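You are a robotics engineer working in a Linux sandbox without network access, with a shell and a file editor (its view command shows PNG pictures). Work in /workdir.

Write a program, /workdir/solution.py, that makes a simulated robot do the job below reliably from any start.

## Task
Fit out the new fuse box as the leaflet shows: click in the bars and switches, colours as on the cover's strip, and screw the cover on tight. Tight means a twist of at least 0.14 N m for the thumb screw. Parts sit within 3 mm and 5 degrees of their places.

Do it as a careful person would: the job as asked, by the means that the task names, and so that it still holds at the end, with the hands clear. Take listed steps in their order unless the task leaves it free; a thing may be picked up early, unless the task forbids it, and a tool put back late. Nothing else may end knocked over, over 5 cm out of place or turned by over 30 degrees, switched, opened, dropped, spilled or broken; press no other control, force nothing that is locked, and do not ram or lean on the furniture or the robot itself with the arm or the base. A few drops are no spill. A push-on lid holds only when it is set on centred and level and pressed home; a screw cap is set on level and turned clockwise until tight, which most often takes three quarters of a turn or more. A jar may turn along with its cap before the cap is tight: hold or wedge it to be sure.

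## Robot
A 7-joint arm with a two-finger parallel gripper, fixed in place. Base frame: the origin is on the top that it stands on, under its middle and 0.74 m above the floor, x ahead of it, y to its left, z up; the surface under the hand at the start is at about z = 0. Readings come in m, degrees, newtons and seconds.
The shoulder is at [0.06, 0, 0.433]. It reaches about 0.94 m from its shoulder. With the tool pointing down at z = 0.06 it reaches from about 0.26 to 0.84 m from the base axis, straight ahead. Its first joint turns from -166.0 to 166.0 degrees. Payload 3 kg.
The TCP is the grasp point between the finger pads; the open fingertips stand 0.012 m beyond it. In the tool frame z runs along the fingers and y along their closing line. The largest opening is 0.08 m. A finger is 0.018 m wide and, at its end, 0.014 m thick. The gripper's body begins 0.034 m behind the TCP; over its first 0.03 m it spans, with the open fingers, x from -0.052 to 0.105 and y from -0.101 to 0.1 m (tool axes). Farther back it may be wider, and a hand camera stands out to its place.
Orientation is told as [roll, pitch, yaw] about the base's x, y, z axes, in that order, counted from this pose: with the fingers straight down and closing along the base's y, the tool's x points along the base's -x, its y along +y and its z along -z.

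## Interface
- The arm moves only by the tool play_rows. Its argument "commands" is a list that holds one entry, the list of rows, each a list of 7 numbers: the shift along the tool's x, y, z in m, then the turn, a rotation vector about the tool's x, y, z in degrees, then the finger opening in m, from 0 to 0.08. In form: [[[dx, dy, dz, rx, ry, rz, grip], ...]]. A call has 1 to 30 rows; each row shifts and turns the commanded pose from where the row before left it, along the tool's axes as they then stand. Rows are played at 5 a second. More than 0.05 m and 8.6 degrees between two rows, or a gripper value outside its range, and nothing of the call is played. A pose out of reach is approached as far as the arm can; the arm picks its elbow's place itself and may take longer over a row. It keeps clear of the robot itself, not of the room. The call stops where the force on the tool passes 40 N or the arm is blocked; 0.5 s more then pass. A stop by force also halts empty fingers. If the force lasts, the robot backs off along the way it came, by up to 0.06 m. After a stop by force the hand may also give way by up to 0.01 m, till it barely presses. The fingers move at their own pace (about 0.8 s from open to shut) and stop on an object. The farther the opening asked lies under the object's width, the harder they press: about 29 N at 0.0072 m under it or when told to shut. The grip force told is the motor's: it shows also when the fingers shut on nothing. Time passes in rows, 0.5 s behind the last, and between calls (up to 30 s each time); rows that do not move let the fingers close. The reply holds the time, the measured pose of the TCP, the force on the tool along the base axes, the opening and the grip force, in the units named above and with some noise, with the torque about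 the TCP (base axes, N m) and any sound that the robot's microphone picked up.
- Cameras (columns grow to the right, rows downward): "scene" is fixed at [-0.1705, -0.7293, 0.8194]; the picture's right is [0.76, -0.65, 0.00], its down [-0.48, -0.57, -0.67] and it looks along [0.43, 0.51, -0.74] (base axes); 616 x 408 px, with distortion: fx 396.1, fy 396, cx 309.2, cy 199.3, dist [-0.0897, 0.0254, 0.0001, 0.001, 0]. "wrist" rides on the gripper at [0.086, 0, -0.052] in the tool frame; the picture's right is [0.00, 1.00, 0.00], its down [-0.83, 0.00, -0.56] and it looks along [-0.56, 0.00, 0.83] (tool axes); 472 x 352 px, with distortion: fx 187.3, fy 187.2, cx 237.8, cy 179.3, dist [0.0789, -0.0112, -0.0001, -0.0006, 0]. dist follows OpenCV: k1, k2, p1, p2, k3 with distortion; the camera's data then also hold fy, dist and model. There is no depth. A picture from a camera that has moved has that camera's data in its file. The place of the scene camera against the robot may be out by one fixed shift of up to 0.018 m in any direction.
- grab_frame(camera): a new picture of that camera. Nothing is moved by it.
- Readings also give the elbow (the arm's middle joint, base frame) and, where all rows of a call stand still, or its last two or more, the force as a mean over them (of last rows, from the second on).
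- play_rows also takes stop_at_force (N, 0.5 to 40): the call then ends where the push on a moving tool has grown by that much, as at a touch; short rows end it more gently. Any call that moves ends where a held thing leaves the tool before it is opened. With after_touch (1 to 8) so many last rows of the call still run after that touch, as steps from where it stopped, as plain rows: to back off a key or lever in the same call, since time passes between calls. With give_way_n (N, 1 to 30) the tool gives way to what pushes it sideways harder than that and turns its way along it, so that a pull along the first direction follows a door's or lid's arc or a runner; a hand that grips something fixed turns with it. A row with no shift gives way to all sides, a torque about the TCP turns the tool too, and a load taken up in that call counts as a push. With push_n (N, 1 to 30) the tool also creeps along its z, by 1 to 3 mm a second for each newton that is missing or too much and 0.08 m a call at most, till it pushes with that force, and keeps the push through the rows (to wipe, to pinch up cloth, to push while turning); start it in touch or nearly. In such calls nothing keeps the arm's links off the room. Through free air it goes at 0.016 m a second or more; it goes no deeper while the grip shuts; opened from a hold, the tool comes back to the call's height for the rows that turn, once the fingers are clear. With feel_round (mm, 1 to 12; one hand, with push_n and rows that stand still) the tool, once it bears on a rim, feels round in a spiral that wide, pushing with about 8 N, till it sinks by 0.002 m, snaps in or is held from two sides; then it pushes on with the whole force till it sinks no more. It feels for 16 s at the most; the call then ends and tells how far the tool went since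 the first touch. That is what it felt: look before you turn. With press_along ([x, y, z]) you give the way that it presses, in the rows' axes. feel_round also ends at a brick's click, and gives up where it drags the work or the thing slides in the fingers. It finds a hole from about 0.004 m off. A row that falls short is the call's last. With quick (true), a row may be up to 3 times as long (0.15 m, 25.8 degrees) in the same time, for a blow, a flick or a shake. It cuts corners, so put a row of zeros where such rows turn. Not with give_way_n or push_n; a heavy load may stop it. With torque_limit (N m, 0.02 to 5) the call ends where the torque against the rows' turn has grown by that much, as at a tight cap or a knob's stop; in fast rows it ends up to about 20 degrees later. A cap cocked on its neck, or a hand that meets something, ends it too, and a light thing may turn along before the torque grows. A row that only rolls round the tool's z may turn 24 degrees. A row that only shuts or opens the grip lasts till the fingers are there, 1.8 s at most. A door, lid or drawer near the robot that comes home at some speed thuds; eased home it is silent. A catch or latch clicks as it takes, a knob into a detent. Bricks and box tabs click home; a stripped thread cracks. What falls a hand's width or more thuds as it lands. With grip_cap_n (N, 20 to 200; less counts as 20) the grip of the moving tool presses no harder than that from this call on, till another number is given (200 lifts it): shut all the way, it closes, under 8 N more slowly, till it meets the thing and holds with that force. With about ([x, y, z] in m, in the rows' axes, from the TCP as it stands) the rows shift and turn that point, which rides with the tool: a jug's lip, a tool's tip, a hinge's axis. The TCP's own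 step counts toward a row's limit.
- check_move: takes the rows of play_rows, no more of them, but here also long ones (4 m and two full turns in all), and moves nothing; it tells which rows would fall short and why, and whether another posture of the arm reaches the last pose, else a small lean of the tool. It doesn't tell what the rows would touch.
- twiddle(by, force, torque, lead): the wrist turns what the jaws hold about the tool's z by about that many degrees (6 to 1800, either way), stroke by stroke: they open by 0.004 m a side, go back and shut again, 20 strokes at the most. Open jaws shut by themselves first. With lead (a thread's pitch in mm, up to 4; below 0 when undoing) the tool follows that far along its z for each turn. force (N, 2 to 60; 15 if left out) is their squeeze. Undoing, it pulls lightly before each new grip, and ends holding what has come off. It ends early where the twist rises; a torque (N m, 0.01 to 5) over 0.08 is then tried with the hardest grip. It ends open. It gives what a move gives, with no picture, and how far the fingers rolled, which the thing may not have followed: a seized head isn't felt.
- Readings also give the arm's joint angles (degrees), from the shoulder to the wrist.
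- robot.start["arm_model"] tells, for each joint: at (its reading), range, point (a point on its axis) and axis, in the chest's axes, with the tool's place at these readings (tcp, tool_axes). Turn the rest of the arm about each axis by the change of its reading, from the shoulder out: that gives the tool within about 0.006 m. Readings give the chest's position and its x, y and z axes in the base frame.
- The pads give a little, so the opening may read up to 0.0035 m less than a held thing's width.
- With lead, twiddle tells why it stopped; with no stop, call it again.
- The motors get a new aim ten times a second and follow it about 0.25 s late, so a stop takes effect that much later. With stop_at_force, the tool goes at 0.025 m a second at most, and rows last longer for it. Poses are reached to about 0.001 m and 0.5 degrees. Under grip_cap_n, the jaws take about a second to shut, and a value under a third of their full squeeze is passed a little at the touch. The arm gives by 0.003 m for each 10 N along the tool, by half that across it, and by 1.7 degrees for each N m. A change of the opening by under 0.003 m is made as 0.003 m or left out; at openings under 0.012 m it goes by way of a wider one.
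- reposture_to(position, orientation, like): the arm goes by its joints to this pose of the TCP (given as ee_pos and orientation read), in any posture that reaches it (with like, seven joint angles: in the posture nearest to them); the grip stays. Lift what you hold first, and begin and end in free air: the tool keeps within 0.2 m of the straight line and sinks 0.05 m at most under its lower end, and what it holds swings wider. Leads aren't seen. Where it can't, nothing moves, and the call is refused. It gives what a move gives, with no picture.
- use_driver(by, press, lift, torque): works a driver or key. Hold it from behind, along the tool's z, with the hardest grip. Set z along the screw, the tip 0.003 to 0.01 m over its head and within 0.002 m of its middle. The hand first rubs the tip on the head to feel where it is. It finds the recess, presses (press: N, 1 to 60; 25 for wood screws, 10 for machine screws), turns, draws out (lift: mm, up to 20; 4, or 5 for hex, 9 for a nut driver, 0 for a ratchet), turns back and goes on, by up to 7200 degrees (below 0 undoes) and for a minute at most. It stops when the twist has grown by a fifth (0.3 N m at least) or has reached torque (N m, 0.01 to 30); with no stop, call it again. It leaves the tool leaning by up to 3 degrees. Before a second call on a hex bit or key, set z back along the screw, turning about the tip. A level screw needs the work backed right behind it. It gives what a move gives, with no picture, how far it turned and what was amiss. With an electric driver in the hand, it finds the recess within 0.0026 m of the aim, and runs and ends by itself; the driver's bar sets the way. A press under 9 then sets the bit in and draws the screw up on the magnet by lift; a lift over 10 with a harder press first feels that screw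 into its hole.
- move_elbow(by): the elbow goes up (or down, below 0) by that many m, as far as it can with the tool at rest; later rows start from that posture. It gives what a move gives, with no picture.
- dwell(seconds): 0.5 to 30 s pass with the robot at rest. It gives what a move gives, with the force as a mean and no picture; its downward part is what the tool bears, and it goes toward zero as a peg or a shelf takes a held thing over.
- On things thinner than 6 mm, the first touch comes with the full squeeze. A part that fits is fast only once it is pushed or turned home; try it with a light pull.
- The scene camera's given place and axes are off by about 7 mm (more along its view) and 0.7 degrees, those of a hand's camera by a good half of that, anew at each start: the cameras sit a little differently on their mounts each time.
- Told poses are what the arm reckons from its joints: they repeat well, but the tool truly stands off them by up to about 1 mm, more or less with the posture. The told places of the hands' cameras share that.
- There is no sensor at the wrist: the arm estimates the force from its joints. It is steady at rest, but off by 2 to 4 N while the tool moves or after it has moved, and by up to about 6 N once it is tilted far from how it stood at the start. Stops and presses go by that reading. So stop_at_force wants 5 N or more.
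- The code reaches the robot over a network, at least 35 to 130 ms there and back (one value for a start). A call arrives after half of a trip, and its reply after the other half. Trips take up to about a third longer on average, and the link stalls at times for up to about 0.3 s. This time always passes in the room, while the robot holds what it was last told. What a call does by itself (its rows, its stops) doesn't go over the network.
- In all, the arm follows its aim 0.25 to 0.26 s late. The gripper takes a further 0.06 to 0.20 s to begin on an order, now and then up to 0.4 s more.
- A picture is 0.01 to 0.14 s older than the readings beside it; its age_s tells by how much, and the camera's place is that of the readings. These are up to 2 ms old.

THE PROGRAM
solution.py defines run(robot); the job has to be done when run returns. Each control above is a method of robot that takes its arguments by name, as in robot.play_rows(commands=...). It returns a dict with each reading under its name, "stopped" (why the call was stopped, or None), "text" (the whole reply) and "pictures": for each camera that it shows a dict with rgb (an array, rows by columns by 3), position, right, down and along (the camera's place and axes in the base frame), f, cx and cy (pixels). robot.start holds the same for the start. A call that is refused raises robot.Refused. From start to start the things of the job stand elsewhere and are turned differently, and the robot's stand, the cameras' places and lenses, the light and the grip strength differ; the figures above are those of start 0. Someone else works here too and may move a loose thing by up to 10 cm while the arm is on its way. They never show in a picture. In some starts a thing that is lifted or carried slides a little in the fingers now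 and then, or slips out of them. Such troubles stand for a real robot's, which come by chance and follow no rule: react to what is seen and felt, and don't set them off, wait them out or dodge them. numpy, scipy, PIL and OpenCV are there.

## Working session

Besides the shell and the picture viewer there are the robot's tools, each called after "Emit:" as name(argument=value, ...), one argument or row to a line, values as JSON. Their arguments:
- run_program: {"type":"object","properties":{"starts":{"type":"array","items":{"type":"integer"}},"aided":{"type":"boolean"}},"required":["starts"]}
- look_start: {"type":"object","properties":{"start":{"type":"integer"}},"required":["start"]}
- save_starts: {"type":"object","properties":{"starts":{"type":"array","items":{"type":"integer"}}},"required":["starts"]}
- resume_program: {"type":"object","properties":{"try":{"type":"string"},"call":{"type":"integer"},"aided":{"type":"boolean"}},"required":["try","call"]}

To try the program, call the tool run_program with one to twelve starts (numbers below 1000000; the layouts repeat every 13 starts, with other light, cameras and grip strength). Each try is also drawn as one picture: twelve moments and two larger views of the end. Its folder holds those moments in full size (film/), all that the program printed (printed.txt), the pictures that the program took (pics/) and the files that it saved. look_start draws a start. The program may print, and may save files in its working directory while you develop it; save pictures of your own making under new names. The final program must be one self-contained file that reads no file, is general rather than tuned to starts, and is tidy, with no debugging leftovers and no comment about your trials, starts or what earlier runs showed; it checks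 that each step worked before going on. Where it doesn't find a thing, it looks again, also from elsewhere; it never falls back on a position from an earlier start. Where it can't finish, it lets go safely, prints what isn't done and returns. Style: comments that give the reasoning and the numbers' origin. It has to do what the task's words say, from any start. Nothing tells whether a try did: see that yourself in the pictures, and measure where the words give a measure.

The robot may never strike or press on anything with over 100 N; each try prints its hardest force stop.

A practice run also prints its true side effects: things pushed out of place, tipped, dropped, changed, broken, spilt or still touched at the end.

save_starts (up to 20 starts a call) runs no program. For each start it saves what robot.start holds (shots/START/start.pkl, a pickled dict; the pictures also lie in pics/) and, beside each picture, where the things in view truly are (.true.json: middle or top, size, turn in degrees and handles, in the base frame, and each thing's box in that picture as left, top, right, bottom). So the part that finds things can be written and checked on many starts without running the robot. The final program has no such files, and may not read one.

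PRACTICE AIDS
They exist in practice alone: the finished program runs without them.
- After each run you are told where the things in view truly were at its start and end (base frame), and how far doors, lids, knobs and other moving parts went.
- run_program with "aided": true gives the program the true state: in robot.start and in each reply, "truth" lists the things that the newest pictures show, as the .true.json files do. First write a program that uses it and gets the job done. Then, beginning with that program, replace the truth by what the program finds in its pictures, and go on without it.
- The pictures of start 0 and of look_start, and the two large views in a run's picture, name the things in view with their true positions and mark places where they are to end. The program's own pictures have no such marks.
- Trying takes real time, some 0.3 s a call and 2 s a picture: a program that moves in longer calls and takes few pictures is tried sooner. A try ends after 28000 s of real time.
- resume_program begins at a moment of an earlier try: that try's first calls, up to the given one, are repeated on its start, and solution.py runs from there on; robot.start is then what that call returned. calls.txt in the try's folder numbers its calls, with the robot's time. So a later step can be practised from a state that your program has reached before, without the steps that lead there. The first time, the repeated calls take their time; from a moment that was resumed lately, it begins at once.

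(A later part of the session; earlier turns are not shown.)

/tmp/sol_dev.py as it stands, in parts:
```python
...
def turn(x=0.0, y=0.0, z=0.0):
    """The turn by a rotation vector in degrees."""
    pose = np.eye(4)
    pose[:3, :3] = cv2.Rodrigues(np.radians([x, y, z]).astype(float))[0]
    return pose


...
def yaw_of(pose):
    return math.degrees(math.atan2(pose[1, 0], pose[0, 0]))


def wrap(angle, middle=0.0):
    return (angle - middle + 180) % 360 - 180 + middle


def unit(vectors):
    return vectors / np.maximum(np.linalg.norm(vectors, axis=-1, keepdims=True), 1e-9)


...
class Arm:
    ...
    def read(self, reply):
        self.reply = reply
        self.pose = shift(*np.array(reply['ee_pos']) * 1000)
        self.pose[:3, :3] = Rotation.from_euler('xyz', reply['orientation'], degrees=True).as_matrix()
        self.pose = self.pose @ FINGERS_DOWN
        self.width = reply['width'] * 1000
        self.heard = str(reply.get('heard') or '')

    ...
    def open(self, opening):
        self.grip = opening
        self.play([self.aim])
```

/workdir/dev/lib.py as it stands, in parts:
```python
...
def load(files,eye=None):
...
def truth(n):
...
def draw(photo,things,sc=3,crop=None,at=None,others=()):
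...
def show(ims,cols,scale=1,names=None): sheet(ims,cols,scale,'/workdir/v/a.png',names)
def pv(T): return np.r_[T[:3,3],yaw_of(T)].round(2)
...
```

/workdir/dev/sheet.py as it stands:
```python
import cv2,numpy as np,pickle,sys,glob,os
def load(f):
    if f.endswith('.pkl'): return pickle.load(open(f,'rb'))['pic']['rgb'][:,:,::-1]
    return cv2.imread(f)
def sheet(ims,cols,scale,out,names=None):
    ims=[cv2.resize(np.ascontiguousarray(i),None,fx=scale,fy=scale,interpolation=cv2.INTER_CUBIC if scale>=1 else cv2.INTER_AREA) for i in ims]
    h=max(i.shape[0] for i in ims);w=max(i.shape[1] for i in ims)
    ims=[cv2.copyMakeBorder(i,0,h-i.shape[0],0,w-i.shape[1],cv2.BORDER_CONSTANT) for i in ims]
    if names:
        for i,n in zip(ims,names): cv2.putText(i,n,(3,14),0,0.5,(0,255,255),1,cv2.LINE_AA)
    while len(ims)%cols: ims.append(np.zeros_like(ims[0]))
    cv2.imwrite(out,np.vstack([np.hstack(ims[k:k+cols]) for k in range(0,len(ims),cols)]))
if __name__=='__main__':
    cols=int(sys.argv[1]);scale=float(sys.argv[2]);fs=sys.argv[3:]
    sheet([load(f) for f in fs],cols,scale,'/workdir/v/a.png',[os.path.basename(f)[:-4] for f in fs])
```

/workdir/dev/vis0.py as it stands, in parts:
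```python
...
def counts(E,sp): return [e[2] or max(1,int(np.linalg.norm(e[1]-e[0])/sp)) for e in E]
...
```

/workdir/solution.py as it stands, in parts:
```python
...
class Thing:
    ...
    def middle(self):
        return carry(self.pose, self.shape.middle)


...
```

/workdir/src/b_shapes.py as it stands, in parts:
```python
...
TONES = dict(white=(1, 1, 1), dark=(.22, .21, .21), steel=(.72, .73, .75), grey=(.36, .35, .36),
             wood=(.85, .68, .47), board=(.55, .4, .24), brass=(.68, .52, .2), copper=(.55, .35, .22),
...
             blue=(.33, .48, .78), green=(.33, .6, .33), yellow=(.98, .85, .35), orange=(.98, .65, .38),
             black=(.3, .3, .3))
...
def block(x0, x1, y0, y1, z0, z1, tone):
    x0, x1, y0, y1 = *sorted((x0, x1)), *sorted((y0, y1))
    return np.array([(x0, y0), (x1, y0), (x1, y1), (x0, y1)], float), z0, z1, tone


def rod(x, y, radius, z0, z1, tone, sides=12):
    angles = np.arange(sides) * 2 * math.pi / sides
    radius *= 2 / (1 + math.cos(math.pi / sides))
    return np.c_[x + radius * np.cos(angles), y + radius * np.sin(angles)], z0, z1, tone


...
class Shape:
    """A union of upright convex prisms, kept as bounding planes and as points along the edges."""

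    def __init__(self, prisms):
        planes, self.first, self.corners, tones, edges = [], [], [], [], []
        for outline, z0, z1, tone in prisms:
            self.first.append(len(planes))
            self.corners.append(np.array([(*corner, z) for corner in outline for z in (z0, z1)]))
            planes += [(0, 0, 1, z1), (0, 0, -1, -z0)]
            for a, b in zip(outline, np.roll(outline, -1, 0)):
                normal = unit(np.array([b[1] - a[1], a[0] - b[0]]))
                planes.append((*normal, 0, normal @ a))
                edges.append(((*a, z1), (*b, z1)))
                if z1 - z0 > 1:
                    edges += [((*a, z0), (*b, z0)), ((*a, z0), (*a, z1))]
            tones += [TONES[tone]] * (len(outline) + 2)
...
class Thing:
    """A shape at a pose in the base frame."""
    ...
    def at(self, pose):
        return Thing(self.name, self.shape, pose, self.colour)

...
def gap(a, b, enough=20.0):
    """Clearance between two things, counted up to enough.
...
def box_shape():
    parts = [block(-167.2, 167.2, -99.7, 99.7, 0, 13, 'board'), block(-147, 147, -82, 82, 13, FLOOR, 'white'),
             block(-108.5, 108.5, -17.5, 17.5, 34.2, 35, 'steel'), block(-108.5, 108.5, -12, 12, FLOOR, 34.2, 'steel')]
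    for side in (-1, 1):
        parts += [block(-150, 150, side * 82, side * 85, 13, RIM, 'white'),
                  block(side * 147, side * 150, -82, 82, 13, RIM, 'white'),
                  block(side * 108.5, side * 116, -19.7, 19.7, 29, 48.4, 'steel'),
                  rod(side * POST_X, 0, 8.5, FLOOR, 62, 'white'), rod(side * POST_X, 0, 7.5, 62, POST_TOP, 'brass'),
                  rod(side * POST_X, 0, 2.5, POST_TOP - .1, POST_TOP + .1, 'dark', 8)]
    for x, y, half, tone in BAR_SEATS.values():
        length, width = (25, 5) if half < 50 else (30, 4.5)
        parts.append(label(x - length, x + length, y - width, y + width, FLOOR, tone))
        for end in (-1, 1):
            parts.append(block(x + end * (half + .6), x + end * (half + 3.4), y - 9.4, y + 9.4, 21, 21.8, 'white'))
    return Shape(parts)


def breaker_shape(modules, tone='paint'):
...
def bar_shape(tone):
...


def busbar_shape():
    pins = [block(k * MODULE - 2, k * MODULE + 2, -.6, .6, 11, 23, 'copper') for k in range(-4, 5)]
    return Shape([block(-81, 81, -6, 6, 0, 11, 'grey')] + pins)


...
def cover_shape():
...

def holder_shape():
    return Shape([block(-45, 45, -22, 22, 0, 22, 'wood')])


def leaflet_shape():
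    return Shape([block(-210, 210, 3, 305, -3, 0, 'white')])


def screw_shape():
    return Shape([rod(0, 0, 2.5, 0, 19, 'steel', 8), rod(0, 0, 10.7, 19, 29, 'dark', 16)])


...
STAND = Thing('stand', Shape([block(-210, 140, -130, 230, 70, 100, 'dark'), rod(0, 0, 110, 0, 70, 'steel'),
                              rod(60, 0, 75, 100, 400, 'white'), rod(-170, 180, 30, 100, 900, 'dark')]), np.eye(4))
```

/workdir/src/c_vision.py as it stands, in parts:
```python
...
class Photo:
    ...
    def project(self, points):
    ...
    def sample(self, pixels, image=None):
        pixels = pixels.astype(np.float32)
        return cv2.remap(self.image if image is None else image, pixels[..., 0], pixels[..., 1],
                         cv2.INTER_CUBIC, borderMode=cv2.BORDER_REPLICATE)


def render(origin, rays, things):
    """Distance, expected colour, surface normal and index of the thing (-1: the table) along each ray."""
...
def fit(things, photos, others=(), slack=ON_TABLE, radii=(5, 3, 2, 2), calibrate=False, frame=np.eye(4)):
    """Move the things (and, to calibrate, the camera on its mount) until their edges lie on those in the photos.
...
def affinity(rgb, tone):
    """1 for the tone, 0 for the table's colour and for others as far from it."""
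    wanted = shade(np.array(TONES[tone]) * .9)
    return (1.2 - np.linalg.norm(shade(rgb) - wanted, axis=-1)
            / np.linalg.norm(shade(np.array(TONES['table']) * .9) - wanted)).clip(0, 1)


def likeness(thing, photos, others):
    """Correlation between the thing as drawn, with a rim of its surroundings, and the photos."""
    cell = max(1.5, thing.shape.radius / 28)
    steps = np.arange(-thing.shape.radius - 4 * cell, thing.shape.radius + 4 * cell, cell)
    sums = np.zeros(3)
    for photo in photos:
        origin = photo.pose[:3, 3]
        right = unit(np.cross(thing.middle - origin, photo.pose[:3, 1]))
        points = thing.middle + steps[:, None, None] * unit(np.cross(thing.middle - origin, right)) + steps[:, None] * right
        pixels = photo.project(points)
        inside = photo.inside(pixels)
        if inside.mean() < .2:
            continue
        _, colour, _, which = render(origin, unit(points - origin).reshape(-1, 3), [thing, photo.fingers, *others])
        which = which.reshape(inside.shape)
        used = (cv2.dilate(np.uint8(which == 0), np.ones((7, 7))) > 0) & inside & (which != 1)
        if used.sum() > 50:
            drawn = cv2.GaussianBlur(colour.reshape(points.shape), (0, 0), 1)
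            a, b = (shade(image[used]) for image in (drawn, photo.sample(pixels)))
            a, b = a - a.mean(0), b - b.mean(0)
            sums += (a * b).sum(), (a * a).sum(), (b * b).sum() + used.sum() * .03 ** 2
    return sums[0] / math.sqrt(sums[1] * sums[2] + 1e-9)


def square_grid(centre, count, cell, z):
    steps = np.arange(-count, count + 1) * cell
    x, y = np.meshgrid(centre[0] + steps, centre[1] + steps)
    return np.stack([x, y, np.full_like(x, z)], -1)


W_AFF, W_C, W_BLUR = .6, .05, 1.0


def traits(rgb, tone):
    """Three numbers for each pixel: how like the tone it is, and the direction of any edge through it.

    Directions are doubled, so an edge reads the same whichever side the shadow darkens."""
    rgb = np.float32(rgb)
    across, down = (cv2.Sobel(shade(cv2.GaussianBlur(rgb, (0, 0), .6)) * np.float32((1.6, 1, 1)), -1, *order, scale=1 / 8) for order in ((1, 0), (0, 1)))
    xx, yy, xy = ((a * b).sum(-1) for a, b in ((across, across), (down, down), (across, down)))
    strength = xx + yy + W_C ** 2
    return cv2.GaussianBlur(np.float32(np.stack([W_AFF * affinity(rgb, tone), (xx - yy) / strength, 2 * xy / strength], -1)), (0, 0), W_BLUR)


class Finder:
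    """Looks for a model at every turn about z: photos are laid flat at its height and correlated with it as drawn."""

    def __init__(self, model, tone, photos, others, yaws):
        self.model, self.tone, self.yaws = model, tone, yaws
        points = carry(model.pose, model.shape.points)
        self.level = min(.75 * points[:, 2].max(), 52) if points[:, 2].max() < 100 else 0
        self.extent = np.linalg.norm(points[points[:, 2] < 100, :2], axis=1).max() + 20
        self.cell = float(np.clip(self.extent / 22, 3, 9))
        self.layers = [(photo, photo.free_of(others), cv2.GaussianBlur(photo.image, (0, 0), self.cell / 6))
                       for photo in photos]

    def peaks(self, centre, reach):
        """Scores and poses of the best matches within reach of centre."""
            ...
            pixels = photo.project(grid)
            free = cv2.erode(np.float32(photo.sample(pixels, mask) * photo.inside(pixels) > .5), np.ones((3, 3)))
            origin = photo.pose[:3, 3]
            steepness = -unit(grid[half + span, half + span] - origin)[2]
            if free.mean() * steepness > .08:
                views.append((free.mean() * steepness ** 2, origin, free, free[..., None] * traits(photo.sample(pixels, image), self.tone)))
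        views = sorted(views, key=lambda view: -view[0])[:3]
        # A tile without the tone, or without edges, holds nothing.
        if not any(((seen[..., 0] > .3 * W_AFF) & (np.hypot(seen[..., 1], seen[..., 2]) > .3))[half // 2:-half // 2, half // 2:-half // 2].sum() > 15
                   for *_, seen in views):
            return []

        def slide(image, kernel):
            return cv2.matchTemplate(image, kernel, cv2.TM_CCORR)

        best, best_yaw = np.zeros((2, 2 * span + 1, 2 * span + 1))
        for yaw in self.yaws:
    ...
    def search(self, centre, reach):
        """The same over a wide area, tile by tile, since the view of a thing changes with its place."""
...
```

```bash
cd /workdir && python3 - <<'E'
s=open('src/c_vision.py').read()
a=s.index('def likeness(');b=s.index('def square_grid')
s=s[:a]+'''def colours_of(thing, tone, photos, others):
    """The colours that each photo shows where the thing should have this tone."""
    steps = np.arange(-thing.shape.radius, thing.shape.radius, max(1.5, thing.shape.radius / 30))
    found = []
    for photo in photos:
        origin = photo.pose[:3, 3]
        right = unit(np.cross(thing.middle - origin, photo.pose[:3, 1]))
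        points = thing.middle + steps[:, None, None] * unit(np.cross(thing.middle - origin, right)) + steps[:, None] * right
        pixels = photo.project(points)
        inside = photo.inside(pixels)
        if inside.any():
            _, colour, _, which = render(origin, unit(points[inside] - origin), [thing, photo.fingers, *others])
            chosen = (which == 0) & (abs(unit(colour) - unit(np.array(TONES[tone]))).max(1) < 1e-4)
            if chosen.sum() > 8:
                found.append(photo.sample(pixels)[inside][chosen])
    return found


def hue_cost(samples, tone):
    """How badly the colours seen fit a tone. Glare adds white, so the most colourful view counts."""
    def hue(rgb):
        return np.stack([rgb[..., 0] - rgb[..., 1], rgb[..., 1] - rgb[..., 2]], -1) / (rgb.mean(-1, keepdims=True) + .2)
    seen = max((hue(colours).mean(0) for colours in samples), key=np.linalg.norm, default=np.zeros(2))
    strength = min(np.linalg.norm(seen) / .25, 1)
    if tone == 'black':
        return strength
    return (1 - strength) * .7 + min(strength * np.linalg.norm(unit(seen) - unit(hue(np.array(TONES[tone])))), 1.2)


'''+s[b:]
s=s.replace("W_AFF, W_C, W_BLUR = .6, .05, 1.0\n\n\n","").replace("W_C ** 2",".05 ** 2").replace(".3 * W_AFF",".2").replace("W_AFF",".6").replace("W_BLUR","1")
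s=s.replace("""    def __init__(self, model, tone, photos, others, yaws):
        self.model, self.tone, self.yaws = model, tone, yaws
""","""    def __init__(self, model, photos, others):
        self.model, self.tone = model, model.shape.tone
        # Standing upright, the kit's parts look nearly the same after half a turn.
        self.yaws = range(0, 180 if model.pose[2, 2] > .99 else 360, 10)
""")
open('src/c_vision.py','w').write(s)
s=open('src/b_shapes.py').read()
s=s.replace('''    """A union of upright convex prisms, kept as bounding planes and as points along the edges."""

    def __init__(self, prisms):
''','''    """A union of upright convex prisms, kept as bounding planes and as points along the edges.

    The first prism's tone is the one that the shape is known by."""

    def __init__(self, prisms):
        self.prisms, self.tone = prisms, prisms[0][3]
''')
s=s.replace("[block(-167.2, 167.2, -99.7, 99.7, 0, 13, 'board'), block(-147, 147, -82, 82, 13, FLOOR, 'white'),","[block(-147, 147, -82, 82, 13, FLOOR, 'white'), block(-167.2, 167.2, -99.7, 99.7, 0, 13, 'board'),")
s=s.replace("holder_shape","rack_shape").replace("[rod(0, 0, 2.5, 0, 19, 'steel', 8), rod(0, 0, 10.7, 19, 29, 'dark', 16)]","[rod(0, 0, 10.7, 19, 29, 'dark', 16), rod(0, 0, 2.5, 0, 19, 'steel', 8)]")
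s=s.replace("copper=(.55, .35, .22)","copper=(.46, .35, .28)")
open('src/b_shapes.py','w').write(s)
E
sed -i 's/holder_shape/rack_shape/' dev/lib.py
cat > src/e_bench.py <<'E'
# ------------------------------------------------------------------ what lies on the bench

NARROW, WIDE = 'breaker', 'wide switch'
SWITCH_COLOURS = {NARROW: ('blue', 'black', 'green', 'yellow', 'orange'), WIDE: ('red', 'purple')}
# One model for each kind of thing, as it stands at the start, and how many the kit has.
MODELS = {model.name: model for model in (
    Thing('box', box_shape(), np.eye(4)), Thing('cover', cover_shape(), np.eye(4)),
    Thing('leaflet', leaflet_shape(), turn(x=60)), Thing('screw rack', rack_shape(), np.eye(4)),
    Thing('neutral bar', bar_shape('blue'), np.eye(4)), Thing('earth bar', bar_shape('green'), np.eye(4)),
    Thing('busbar', busbar_shape(), np.eye(4)), Thing(WIDE, breaker_shape(2), np.eye(4)),
    Thing(NARROW, breaker_shape(1), np.eye(4)))}
KIT = {**dict.fromkeys(MODELS, 1), WIDE: 2, NARROW: 8}


def candidates(model, photos, others, centre, reach, most=6):
    """Things like the model that the photos show round centre, each with the evidence for it."""
    found = []
    finder = Finder(model, photos, others)
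    coarse = round(finder.cell * 1.3)
    for _, pose in finder.search(centre, reach)[:most]:
        if finder.cell > 5:
            pose = max(finder.peaks(pose[:2, 3], 40), key=lambda peak: peak[0], default=(0, pose))[1]
        for flip in (0, 180) if len(finder.yaws) < 36 else (0,):
            thing = model.at(pose @ turn(z=flip))
            (share,), (count,) = fit([thing], photos, others, radii=(coarse, .7 * coarse, 3, 2, 2))
            # Clutter matches up to about 45 % of a model's edges, the real thing 60 % and more.
            evidence = (share - .5) * math.sqrt(count)
            if evidence > 1:
                colours = colours_of(thing, model.shape.tone, photos, others)
                if colours and np.median(affinity(np.concatenate(colours), model.shape.tone)) > .3:
                    found.append((evidence, thing))
    return found


class Bench:
    """The things that have been found, kept up to date from wrist photos."""

    def __init__(self):
        self.things = []

    def named(self, *names):
        return [thing for thing in self.things if thing.name in names]

    def but(self, *things):
        return [STAND] + [thing for thing in self.things if thing not in things]

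    def missing(self, names=KIT):
        return [name for name in names if len(self.named(name)) < KIT[name]]

    def discover(self, names, photos, centre=(400, 0), reach=700):
        """Add what the photos show of the kinds still missing, the surest first."""
        found = [pair for name in self.missing(names) for pair in candidates(
            MODELS[name], photos, self.but(), centre, reach, 4 + 5 * (KIT[name] - len(self.named(name))))]
        for evidence, thing in sorted(found, key=lambda pair: -pair[0]):
            if self.missing([thing.name]) and all(gap(thing, other) > -2 for other in self.but()):
                thing.evidence = evidence
                self.things.append(thing)


E
cd dev && cat > t7.py <<'E'
import lib;from lib import *
F=pickle.load(open('fits010.pkl','rb'))
for n in map(int,sys.argv[1:]):
    ph=load(sorted(glob.glob(f'/workdir/runs/010_start{n}/ring*.pkl')));T=truth(n);t0=time.time()
    b=Bench();b.discover(['box','cover'],ph);t1=time.time()
    ph[0].eye.fix=F[n][0];fit(b.things,ph,[STAND])
    b.discover(['leaflet'],ph);t2=time.time()
    b.discover(KIT,ph);t3=time.time()
    o=[]
    for t in b.things:
        k=min(T[:16],key=lambda x:np.linalg.norm((x.pose-t.pose)[:2,3]));d=np.linalg.norm((k.pose-t.pose)[:2,3]);a=abs(wrap(yaw_of(k.pose)-yaw_of(t.pose)))
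        if t.name in('busbar','earth bar','neutral bar','screw rack'): a=min(a,180-a)
        if t.name=='leaflet': o.append(f'leaflet {pv(t.pose)} {t.evidence:.1f}');continue
        c=''
        if t.name in SWITCH_COLOURS:
            sm=colours_of(t,'paint',ph,b.but(t));c=min(SWITCH_COLOURS[t.name],key=lambda c:hue_cost(sm,c));c='' if c==k.colour else f'!{c}/{k.colour}'
        o.append(f'{t.name[:3]} {t.evidence:.1f}'+(f' BAD {d:.0f}mm {a:.0f}d' if d>7 or a>4 else '')+c)
    print(n,f'{t1-t0:.0f}+{t2-t1:.0f}+{t3-t2:.0f}s missing',b.missing(),len(b.named(NARROW)),' | '.join(o))
E
(OMP_NUM_THREADS=1 python3 t7.py 13 14 15 16 17 18 > /tmp/o1 2>&1 & OMP_NUM_THREADS=1 python3 t7.py 19 20 21 22 23 24 > /tmp/o2 2>&1; wait; cat /tmp/o1 /tmp/o2)
```

```text
13 13+6+30s missing ['busbar'] 8 cov 13.9 | box 5.0 | leaflet [ 512.11 -105.99    0.8   -88.62] 9.0 | wid 9.3 | bre 6.3 | ear 5.4 | bre 5.2 | wid 5.1 | bre 5.0 | bre 4.7 | scr 4.7 | bre 3.4 | bre 3.4 | neu 3.0 | bre 2.8 BAD 193mm 6d!black/None | bre 2.0 BAD 378mm 16d!black/None
14 13+6+40s missing ['busbar'] 8 cov 6.0 | leaflet [531.22 -55.95   0.65 -86.97] 9.8 | wid 9.4 | wid 9.4 | box 8.4 | bre 6.4 | bre 6.2 | bre 5.2 | scr 5.2 | bre 5.0 | ear 5.0 | neu 4.3 | bre 3.8 | bre 3.4 | bre 3.2 BAD 352mm 60d!black/None | bre 3.0 BAD 362mm 120d!black/None
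15 11+6+39s missing ['cover', 'neutral bar', 'earth bar'] 8 box 6.0 | leaflet [ 780.71   30.34    1.03 -132.37] 3.8 | wid 8.6 | bre 8.1 | wid 7.4 | bre 7.2 | bre 7.1 | bre 6.7 | bre 6.1 | bre 5.5 | bre 5.5 | bre 5.3 | scr 4.5 | bus 3.2
16 13+6+34s missing ['breaker'] 6 cov 11.0 | box 3.0 BAD 906mm 83d | leaflet [ 536.99 -151.72    0.94  -90.78] 9.0 | wid 7.0 | scr 4.1 | bre 3.7 | bre 3.7 | bre 3.6 | ear 2.9 | bre 2.3 | wid 2.2 | neu 1.8 | bus 1.7 | bre 1.3 | bre 1.2 BAD 104mm 18d!black/None
17 13+6+32s missing [] 8 cov 17.0 | box 6.0 | leaflet [533.82 -62.01   1.11 -88.75] 9.5 | wid 9.3 | bre 5.6 | bre 5.3 | bre 4.9 | bre 4.9 | wid 4.6 | bre 4.6 | bre 4.6 | bre 4.2 | bre 4.2 | scr 4.2 | neu 3.2 | bus 2.9 | ear 2.7
18 12+5+34s missing ['busbar', 'breaker'] 5 cov 13.8 | box 3.5 BAD 902mm 116d | leaflet [281.21 699.09  -0.04   0.26] 3.0 | scr 5.1 | wid 4.5 | bre 4.2!black/blue | bre 4.2 | bre 3.8 | wid 3.6 | neu 2.6 | bre 2.4 | bre 1.6 BAD 480mm 56d!black/None | ear 1.4
19 14+6+31s missing ['breaker'] 7 cov 8.8 | box 4.1 | leaflet [505.78 -89.83   1.41 -88.57] 9.7 | wid 7.0 | wid 4.8 | bre 4.7 | scr 4.7 | bre 4.2 | bre 4.1 | bre 4.1 | bre 3.7 | bre 3.2 BAD 210mm 10d!black/None | ear 2.6 | bus 2.2 BAD 501mm 83d | bre 1.4 | neu 1.1
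20 13+6+33s missing [] 8 cov 13.7 | box 2.3 | leaflet [517.77 -31.09   1.02 -80.34] 10.5 | wid 8.9 | wid 8.8 | neu 6.1 | bre 6.0 | bre 5.8 | bre 5.8 | bre 5.6 | bre 5.0 | ear 4.6 | scr 4.4 | bre 4.3 | bre 3.9 | bus 3.7 | bre 1.9 BAD 353mm 20d!black/None
21 13+6+44s missing ['busbar'] 8 leaflet [511.66  -5.14   0.77 -88.86] 10.7 | cov 16.6 | wid 9.3 | wid 9.3 | bre 6.3 | box 6.2 | bre 5.1 | scr 5.1 | bre 5.0 | bre 4.8 | bre 4.7 | bre 4.5 BAD 2mm 180d | bre 4.5 BAD 2mm 180d | bre 4.3 | neu 2.7 | ear 2.4
22 13+5+41s missing ['breaker'] 7 cov 11.7 | leaflet [503.96 -85.14   1.1  -85.46] 10.0 | wid 9.6 | wid 9.4!red/purple | bre 6.3 | bre 5.3 | scr 5.0 | bre 4.1 | neu 3.6 | box 3.4 | ear 3.1 | bre 2.4 | bre 2.3!black/blue | bre 2.1 BAD 364mm 43d!black/None | bre 2.0 | bus 1.0
23 13+6+38s missing ['busbar', 'breaker'] 7 cov 7.8 | leaflet [ 502.83 -109.5     1.23  -86.26] 9.4 | wid 8.7 | box 6.3 | bre 5.7 | bre 5.4 | scr 4.9 | wid 3.9 | bre 3.8 | bre 3.6 | ear 3.2 | bre 2.5 | bre 2.1 | neu 1.3 | bre 1.3 BAD 306mm 148d!black/orange
24 11+5+33s missing ['breaker'] 3 cov 7.4 | box 4.9 | leaflet [343.26 528.12   0.95  -4.89] 8.9 | wid 6.5 | wid 6.5 | bre 5.1 | bre 4.9 | bus 3.9 | neu 3.0 | bre 2.9 | ear 2.8 | scr 2.8
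```

```bash
cd /workdir
cd dev && cat > t5.py <<'E'
from lib import *
F=pickle.load(open('fits010.pkl','rb'));ims=[];names=[]
def best(ph,t): return sorted(ph,key=lambda p:np.linalg.norm(p.project(t.middle)-(236,150)))
for n in (13,14,18):
    ph=load(sorted(glob.glob(f'/workdir/runs/010_start{n}/ring*.pkl')));T=truth(n);ph[0].eye.fix=F[n][0]
    for t,p in zip(T,F[n][1]): t.pose=p
    t=T[2];print(n,fit([t],ph,[STAND]+[x for x in T if x is not t]))
    ims.append(draw(best(ph,t)[0],[t],3,350));names.append(f'bus{n}')
    t=T[0];print(n,fit([t],ph,[STAND]+[x for x in T if x is not t]))
    ims.append(draw(best(ph,t)[0],[t],1.4,350));names.append(f'box{n}')
    c=candidates(MODELS[NARROW],ph,[STAND]+T[:2],(400,0),700,44);c=[(e,x) for e,x in c if min(np.linalg.norm(x.middle-k.middle) for k in T)>60];c.sort(key=lambda x:-x[0])
    for e,x in (c*2)[:2]: ims.append(draw(best(ph,x)[0],[x],3,350));names.append(f'{e:.1f} {x.middle.round()}')
show(ims,4,1,names)
E
python3 t5.py
```

```text
13 (array([0.56]), array([257.]))
13 (array([0.79]), array([1386.]))
14 (array([0.49]), array([272.]))
14 (array([0.76]), array([1059.]))
18 (array([0.45]), array([228.]))
18 (array([0.74]), array([1203.]))
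```

View /workdir/v/a.png

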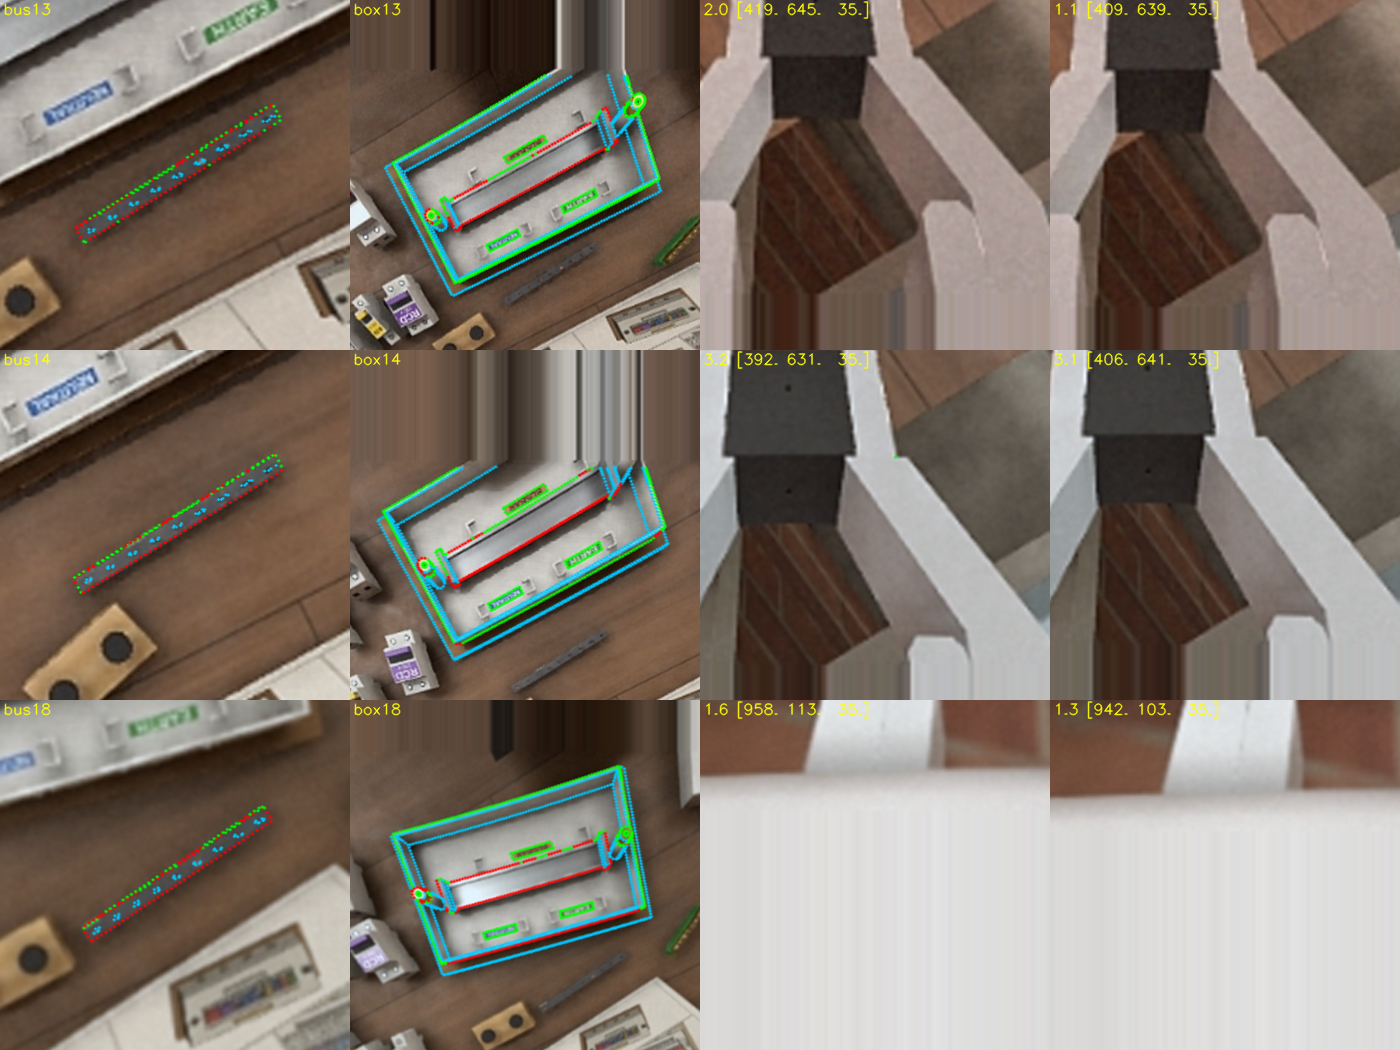

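```bash
cd /workdir; cat src/a_geom.py src/b_shapes.py
```

```text
import itertools
import math

import cv2
import numpy as np
from scipy.optimize import linear_sum_assignment
from scipy.spatial.transform import Rotation


# ------------------------------------------------------------------ poses (4 x 4, mm)

def shift(x=0.0, y=0.0, z=0.0):
    pose = np.eye(4)
    pose[:3, 3] = x, y, z
    return pose


def turn(x=0.0, y=0.0, z=0.0):
    """The turn by a rotation vector in degrees."""
    pose = np.eye(4)
    pose[:3, :3] = cv2.Rodrigues(np.radians([x, y, z]).astype(float))[0]
    return pose


def upright(x, y, yaw, z=0.0):
    return shift(x, y, z) @ turn(z=yaw)


def inverse(pose):
    back = np.eye(4)
    back[:3, :3] = pose[:3, :3].T
    back[:3, 3] = -pose[:3, 3] @ pose[:3, :3]
    return back


def carry(pose, points):
    return np.asarray(points, float) @ pose[:3, :3].T + pose[:3, 3]


def twist(pose):
    """A pose as six numbers: its shift, then its rotation vector in degrees."""
    return np.r_[pose[:3, 3], Rotation.from_matrix(pose[:3, :3]).as_rotvec(degrees=True)]


def untwist(six):
    return shift(*six[:3]) @ turn(*six[3:])


def apart(a, b):
    """Distance (mm) and angle (degrees) between two poses."""
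    six = twist(inverse(a) @ b)
    return np.linalg.norm(six[:3]), np.linalg.norm(six[3:])


def blend(a, b, share):
    return a @ untwist(twist(inverse(a) @ b) * share)


def yaw_of(pose):
    return math.degrees(math.atan2(pose[1, 0], pose[0, 0]))


def wrap(angle, middle=0.0):
    return (angle - middle + 180) % 360 - 180 + middle


def unit(vectors):
    return vectors / np.maximum(np.linalg.norm(vectors, axis=-1, keepdims=True), 1e-9)


# ------------------------------------------------------------------ shapes

# Rough colours (red, green, blue as shares of white). They only say which way
# the colour changes across an edge.
TONES = dict(white=(1, 1, 1), dark=(.22, .21, .21), steel=(.72, .73, .75), grey=(.36, .35, .36),
             wood=(.85, .68, .47), board=(.55, .4, .24), brass=(.68, .52, .2), copper=(.46, .35, .28),
             table=(.54, .42, .33), paint=(.5, .42, .58), red=(.95, .35, .33), purple=(.62, .45, .8),
             blue=(.33, .48, .78), green=(.33, .6, .33), yellow=(.98, .85, .35), orange=(.98, .65, .38),
             black=(.3, .3, .3))
EDGE_STEP = 2.0


def block(x0, x1, y0, y1, z0, z1, tone):
    x0, x1, y0, y1 = *sorted((x0, x1)), *sorted((y0, y1))
    return np.array([(x0, y0), (x1, y0), (x1, y1), (x0, y1)], float), z0, z1, tone


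def rod(x, y, radius, z0, z1, tone, sides=12):
    angles = np.arange(sides) * 2 * math.pi / sides
    radius *= 2 / (1 + math.cos(math.pi / sides))
    return np.c_[x + radius * np.cos(angles), y + radius * np.sin(angles)], z0, z1, tone


def label(x0, x1, y0, y1, z, tone):
    return block(x0, x1, y0, y1, z - .1, z + .1, tone)


class Shape:
    """A union of upright convex prisms, kept as bounding planes and as points along the edges.

    The first prism's tone is the one that the shape is known by."""

    def __init__(self, prisms):
        self.prisms, self.tone = prisms, prisms[0][3]
        planes, self.first, self.corners, tones, edges = [], [], [], [], []
        for outline, z0, z1, tone in prisms:
            self.first.append(len(planes))
            self.corners.append(np.array([(*corner, z) for corner in outline for z in (z0, z1)]))
            planes += [(0, 0, 1, z1), (0, 0, -1, -z0)]
            for a, b in zip(outline, np.roll(outline, -1, 0)):
                normal = unit(np.array([b[1] - a[1], a[0] - b[0]]))
                planes.append((*normal, 0, normal @ a))
                edges.append(((*a, z1), (*b, z1)))
                if z1 - z0 > 1:
                    edges += [((*a, z0), (*b, z0)), ((*a, z0), (*a, z1))]
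            tones += [TONES[tone]] * (len(outline) + 2)
        planes = np.array(planes, np.float32)
        self.normals, self.offsets, self.tones = planes[:, :3], planes[:, 3], np.array(tones)
        self.owner = np.searchsorted(self.first, np.arange(len(planes)), 'right') - 1
        points, tangents, ranks = [], [], []
        for a, b in np.array(edges, float):
            count = max(1, round(np.linalg.norm(b - a) / EDGE_STEP))
            points.append(a + np.outer((np.arange(count) + .5) / count, b - a))
            tangents.append(np.tile(unit(b - a), (count, 1)))
            ranks.append(np.arange(count) - count // 2)
        self.points, self.tangents, self.ranks = map(np.concatenate, (points, tangents, ranks))
        self.low, self.high = self.points.min(0), self.points.max(0)
        self.middle = (self.low + self.high) / 2
        self.radius = np.linalg.norm(self.high - self.middle)

    def near(self, points, margin):
        return ((points > self.low - margin) & (points < self.high + margin)).all(1)

    def distance(self, points):
        """How far each point lies outside (negative inside); a little short at corners."""
        heights = points.astype(np.float32) @ self.normals.T - self.offsets
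        return np.maximum.reduceat(heights, self.first, 1).min(1)

    def trace(self, origin, rays):
        """Where rays from one point first meet the shape: distance (inf for none) and plane."""
        slope = rays.astype(np.float32) @ self.normals.T
        slope[abs(slope) < 1e-7] = 1e-7
        at = (self.offsets - self.normals @ origin.astype(np.float32)) / slope
        entries = np.where(slope < 0, at, -np.inf)
        enter = np.maximum.reduceat(entries, self.first, 1)
        leave = np.minimum.reduceat(np.where(slope > 0, at, np.inf), self.first, 1)
        enter[(enter >= leave) | (enter <= 0)] = np.inf
        prism = enter.argmin(1)
        plane = np.where(self.owner == prism[:, None], entries, -np.inf).argmax(1)
        return enter.min(1), plane


class Thing:
    """A shape at a pose in the base frame."""

    def __init__(self, name, shape, pose, colour=None):
        self.name, self.shape, self.pose, self.colour = name, shape, pose, colour
        self.fitted = False

    def at(self, pose):
        return Thing(self.name, self.shape, pose, self.colour)

    @property
    def middle(self):
        return carry(self.pose, self.shape.middle)


def gap(a, b, enough=20.0):
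    """Clearance between two things, counted up to enough.

    Convex bodies overlap only if an edge of one enters the other."""
    if np.linalg.norm(a.middle - b.middle) > a.shape.radius + b.shape.radius + enough:
        return enough
    least = enough
    for one, other in ((a, b), (b, a)):
        points = carry(inverse(other.pose) @ one.pose, one.shape.points)
        points = points[other.shape.near(points, enough)]
        if len(points):
            least = min(least, float(other.shape.distance(points).min()))
    return least


# The kit's sizes in mm, measured in pictures of it. Every part has its origin under its middle.
# In the box and the cover x runs along the rail and +y is the side of the earth and neutral bars.
MODULE = 18.0
FLOOR, RIM, POST_TOP, POST_X = 17.5, 45.0, 76.0, 133.0
ON_RAIL = 30.5
BAR_SEATS = {'neutral bar': (60, 60, 40, 'blue'), 'earth bar': (-60, 60, 40, 'green'),
             'busbar': (-18, -34, 81, 'orange')}


def box_shape():
    parts = [block(-147, 147, -82, 82, 13, FLOOR, 'white'), block(-167.2, 167.2, -99.7, 99.7, 0, 13, 'board'),
             block(-108.5, 108.5, -17.5, 17.5, 34.2, 35, 'steel'), block(-108.5, 108.5, -12, 12, FLOOR, 34.2, 'steel')]
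    for side in (-1, 1):
        parts += [block(-150, 150, side * 82, side * 85, 13, RIM, 'white'),
                  block(side * 147, side * 150, -82, 82, 13, RIM, 'white'),
                  block(side * 108.5, side * 116, -19.7, 19.7, 29, 48.4, 'steel'),
                  rod(side * POST_X, 0, 8.5, FLOOR, 62, 'white'), rod(side * POST_X, 0, 7.5, 62, POST_TOP, 'brass'),
                  rod(side * POST_X, 0, 2.5, POST_TOP - .1, POST_TOP + .1, 'dark', 8)]
    for x, y, half, tone in BAR_SEATS.values():
        length, width = (25, 5) if half < 50 else (30, 4.5)
        parts.append(label(x - length, x + length, y - width, y + width, FLOOR, tone))
        for end in (-1, 1):
            parts.append(block(x + end * (half + .6), x + end * (half + 3.4), y - 9.4, y + 9.4, 21, 21.8, 'white'))
    return Shape(parts)


def breaker_shape(modules, tone='paint'):
    half = modules * MODULE / 2 - .15
    parts = [block(-half, half, -26, 41, 5.7, 44, 'white'), block(-half, half, -41, -26, 11.3, 44, 'white'),
             block(-half, half, -26, -18, 0, 5.7, 'white'), block(-half, half, 18, 41, 0, 5.7, 'white'),
             block(-half, half, -22.5, 22.5, 44, 62, 'white'),
             label(1.2 - half, half - 1.2, 1.5, 20.9, 62, tone), label(2.4 - half, half - 2.4, -17.9, -2.2, 62, 'dark'),
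             block(3 - half, half - 3, -17, -10.2, 62, 69.5, tone)]
    for x in (np.arange(modules) - (modules - 1) / 2) * MODULE:
        parts += [rod(x, y, 3.7, 43.9, 44.1, 'grey', 8) for y in (-32, 32)]
    return Shape(parts)


def bar_shape(tone):
    return Shape([block(-40, 40, -6, 6, 0, 18, tone), block(-37.2, 37.2, -4, 4, 18, 28.3, 'brass')])


def busbar_shape():
    pins = [block(k * MODULE - 2, k * MODULE + 2, -.6, .6, 11, 23, 'copper') for k in range(-4, 5)]
    return Shape([block(-81, 81, -6, 6, 0, 11, 'grey')] + pins)


COVER_TOP, HANDLE_Y, STRIP_Y = 33.3, -46.0, 33.2


def cover_shape():
    under = COVER_TOP - 2
    parts = [block(-50, 50, HANDLE_Y - 5, HANDLE_Y + 5, COVER_TOP, 49, 'white'),
             label(-107.3, 107.3, STRIP_Y - 3.9, STRIP_Y + 3.9, COVER_TOP, 'paint'),
             label(-45, 45, 62.5, 73.7, COVER_TOP, 'yellow')]
    for side in (-1, 1):
        parts += [block(-150, 150, side * 23.4, side * 85, under, COVER_TOP, 'white'),
                  block(side * 109, side * 150, -23.4, 23.4, under, COVER_TOP, 'white'),
                  block(-150, 150, side * 82.5, side * 85, 0, under, 'white'),
                  block(side * 147.5, side * 150, -82.5, 82.5, 0, under, 'white'),
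                  rod(side * POST_X, 0, 3.3, COVER_TOP - .1, COVER_TOP + .1, 'dark', 8)]
    return Shape(parts)


def rack_shape():
    return Shape([block(-45, 45, -22, 22, 0, 22, 'wood')])


def leaflet_shape():
    return Shape([block(-210, 210, 3, 305, -3, 0, 'white')])


def screw_shape():
    return Shape([rod(0, 0, 10.7, 19, 29, 'dark', 16), rod(0, 0, 2.5, 0, 19, 'steel', 8)])


def finger_shape(opening, extra=0.0):
    """Both fingers in the tool frame: pads 18 x 14 up to 12 beyond the TCP, thicker behind them."""
    parts = []
    for side in (-1, 1):
        for z0, z1, thick in ((-8, 12 + extra, 14), (-15, -8, 20), (-34, -15, 27)):
            parts.append(block(-9 - extra, 9 + extra, side * (opening / 2 - extra), side * (opening / 2 + thick + extra),
                               z0, z1, 'dark'))
    return Shape(parts)


# The hand's body as the robot's description gives it, then its camera and the wrist.
PALM = Shape([block(-52, 35, -101, 101, -110, -34, 'white'), block(35, 105, -28, 28, -110, -34, 'dark'),
              rod(0, 0, 65, -330, -110, 'white', 8)])


# The plate that the arm stands on overhangs the table; behind it stands a mast.
STAND = Thing('stand', Shape([block(-210, 140, -130, 230, 70, 100, 'dark'), rod(0, 0, 110, 0, 70, 'steel'),
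                              rod(60, 0, 75, 100, 400, 'white'), rod(-170, 180, 30, 100, 900, 'dark')]), np.eye(4))
```

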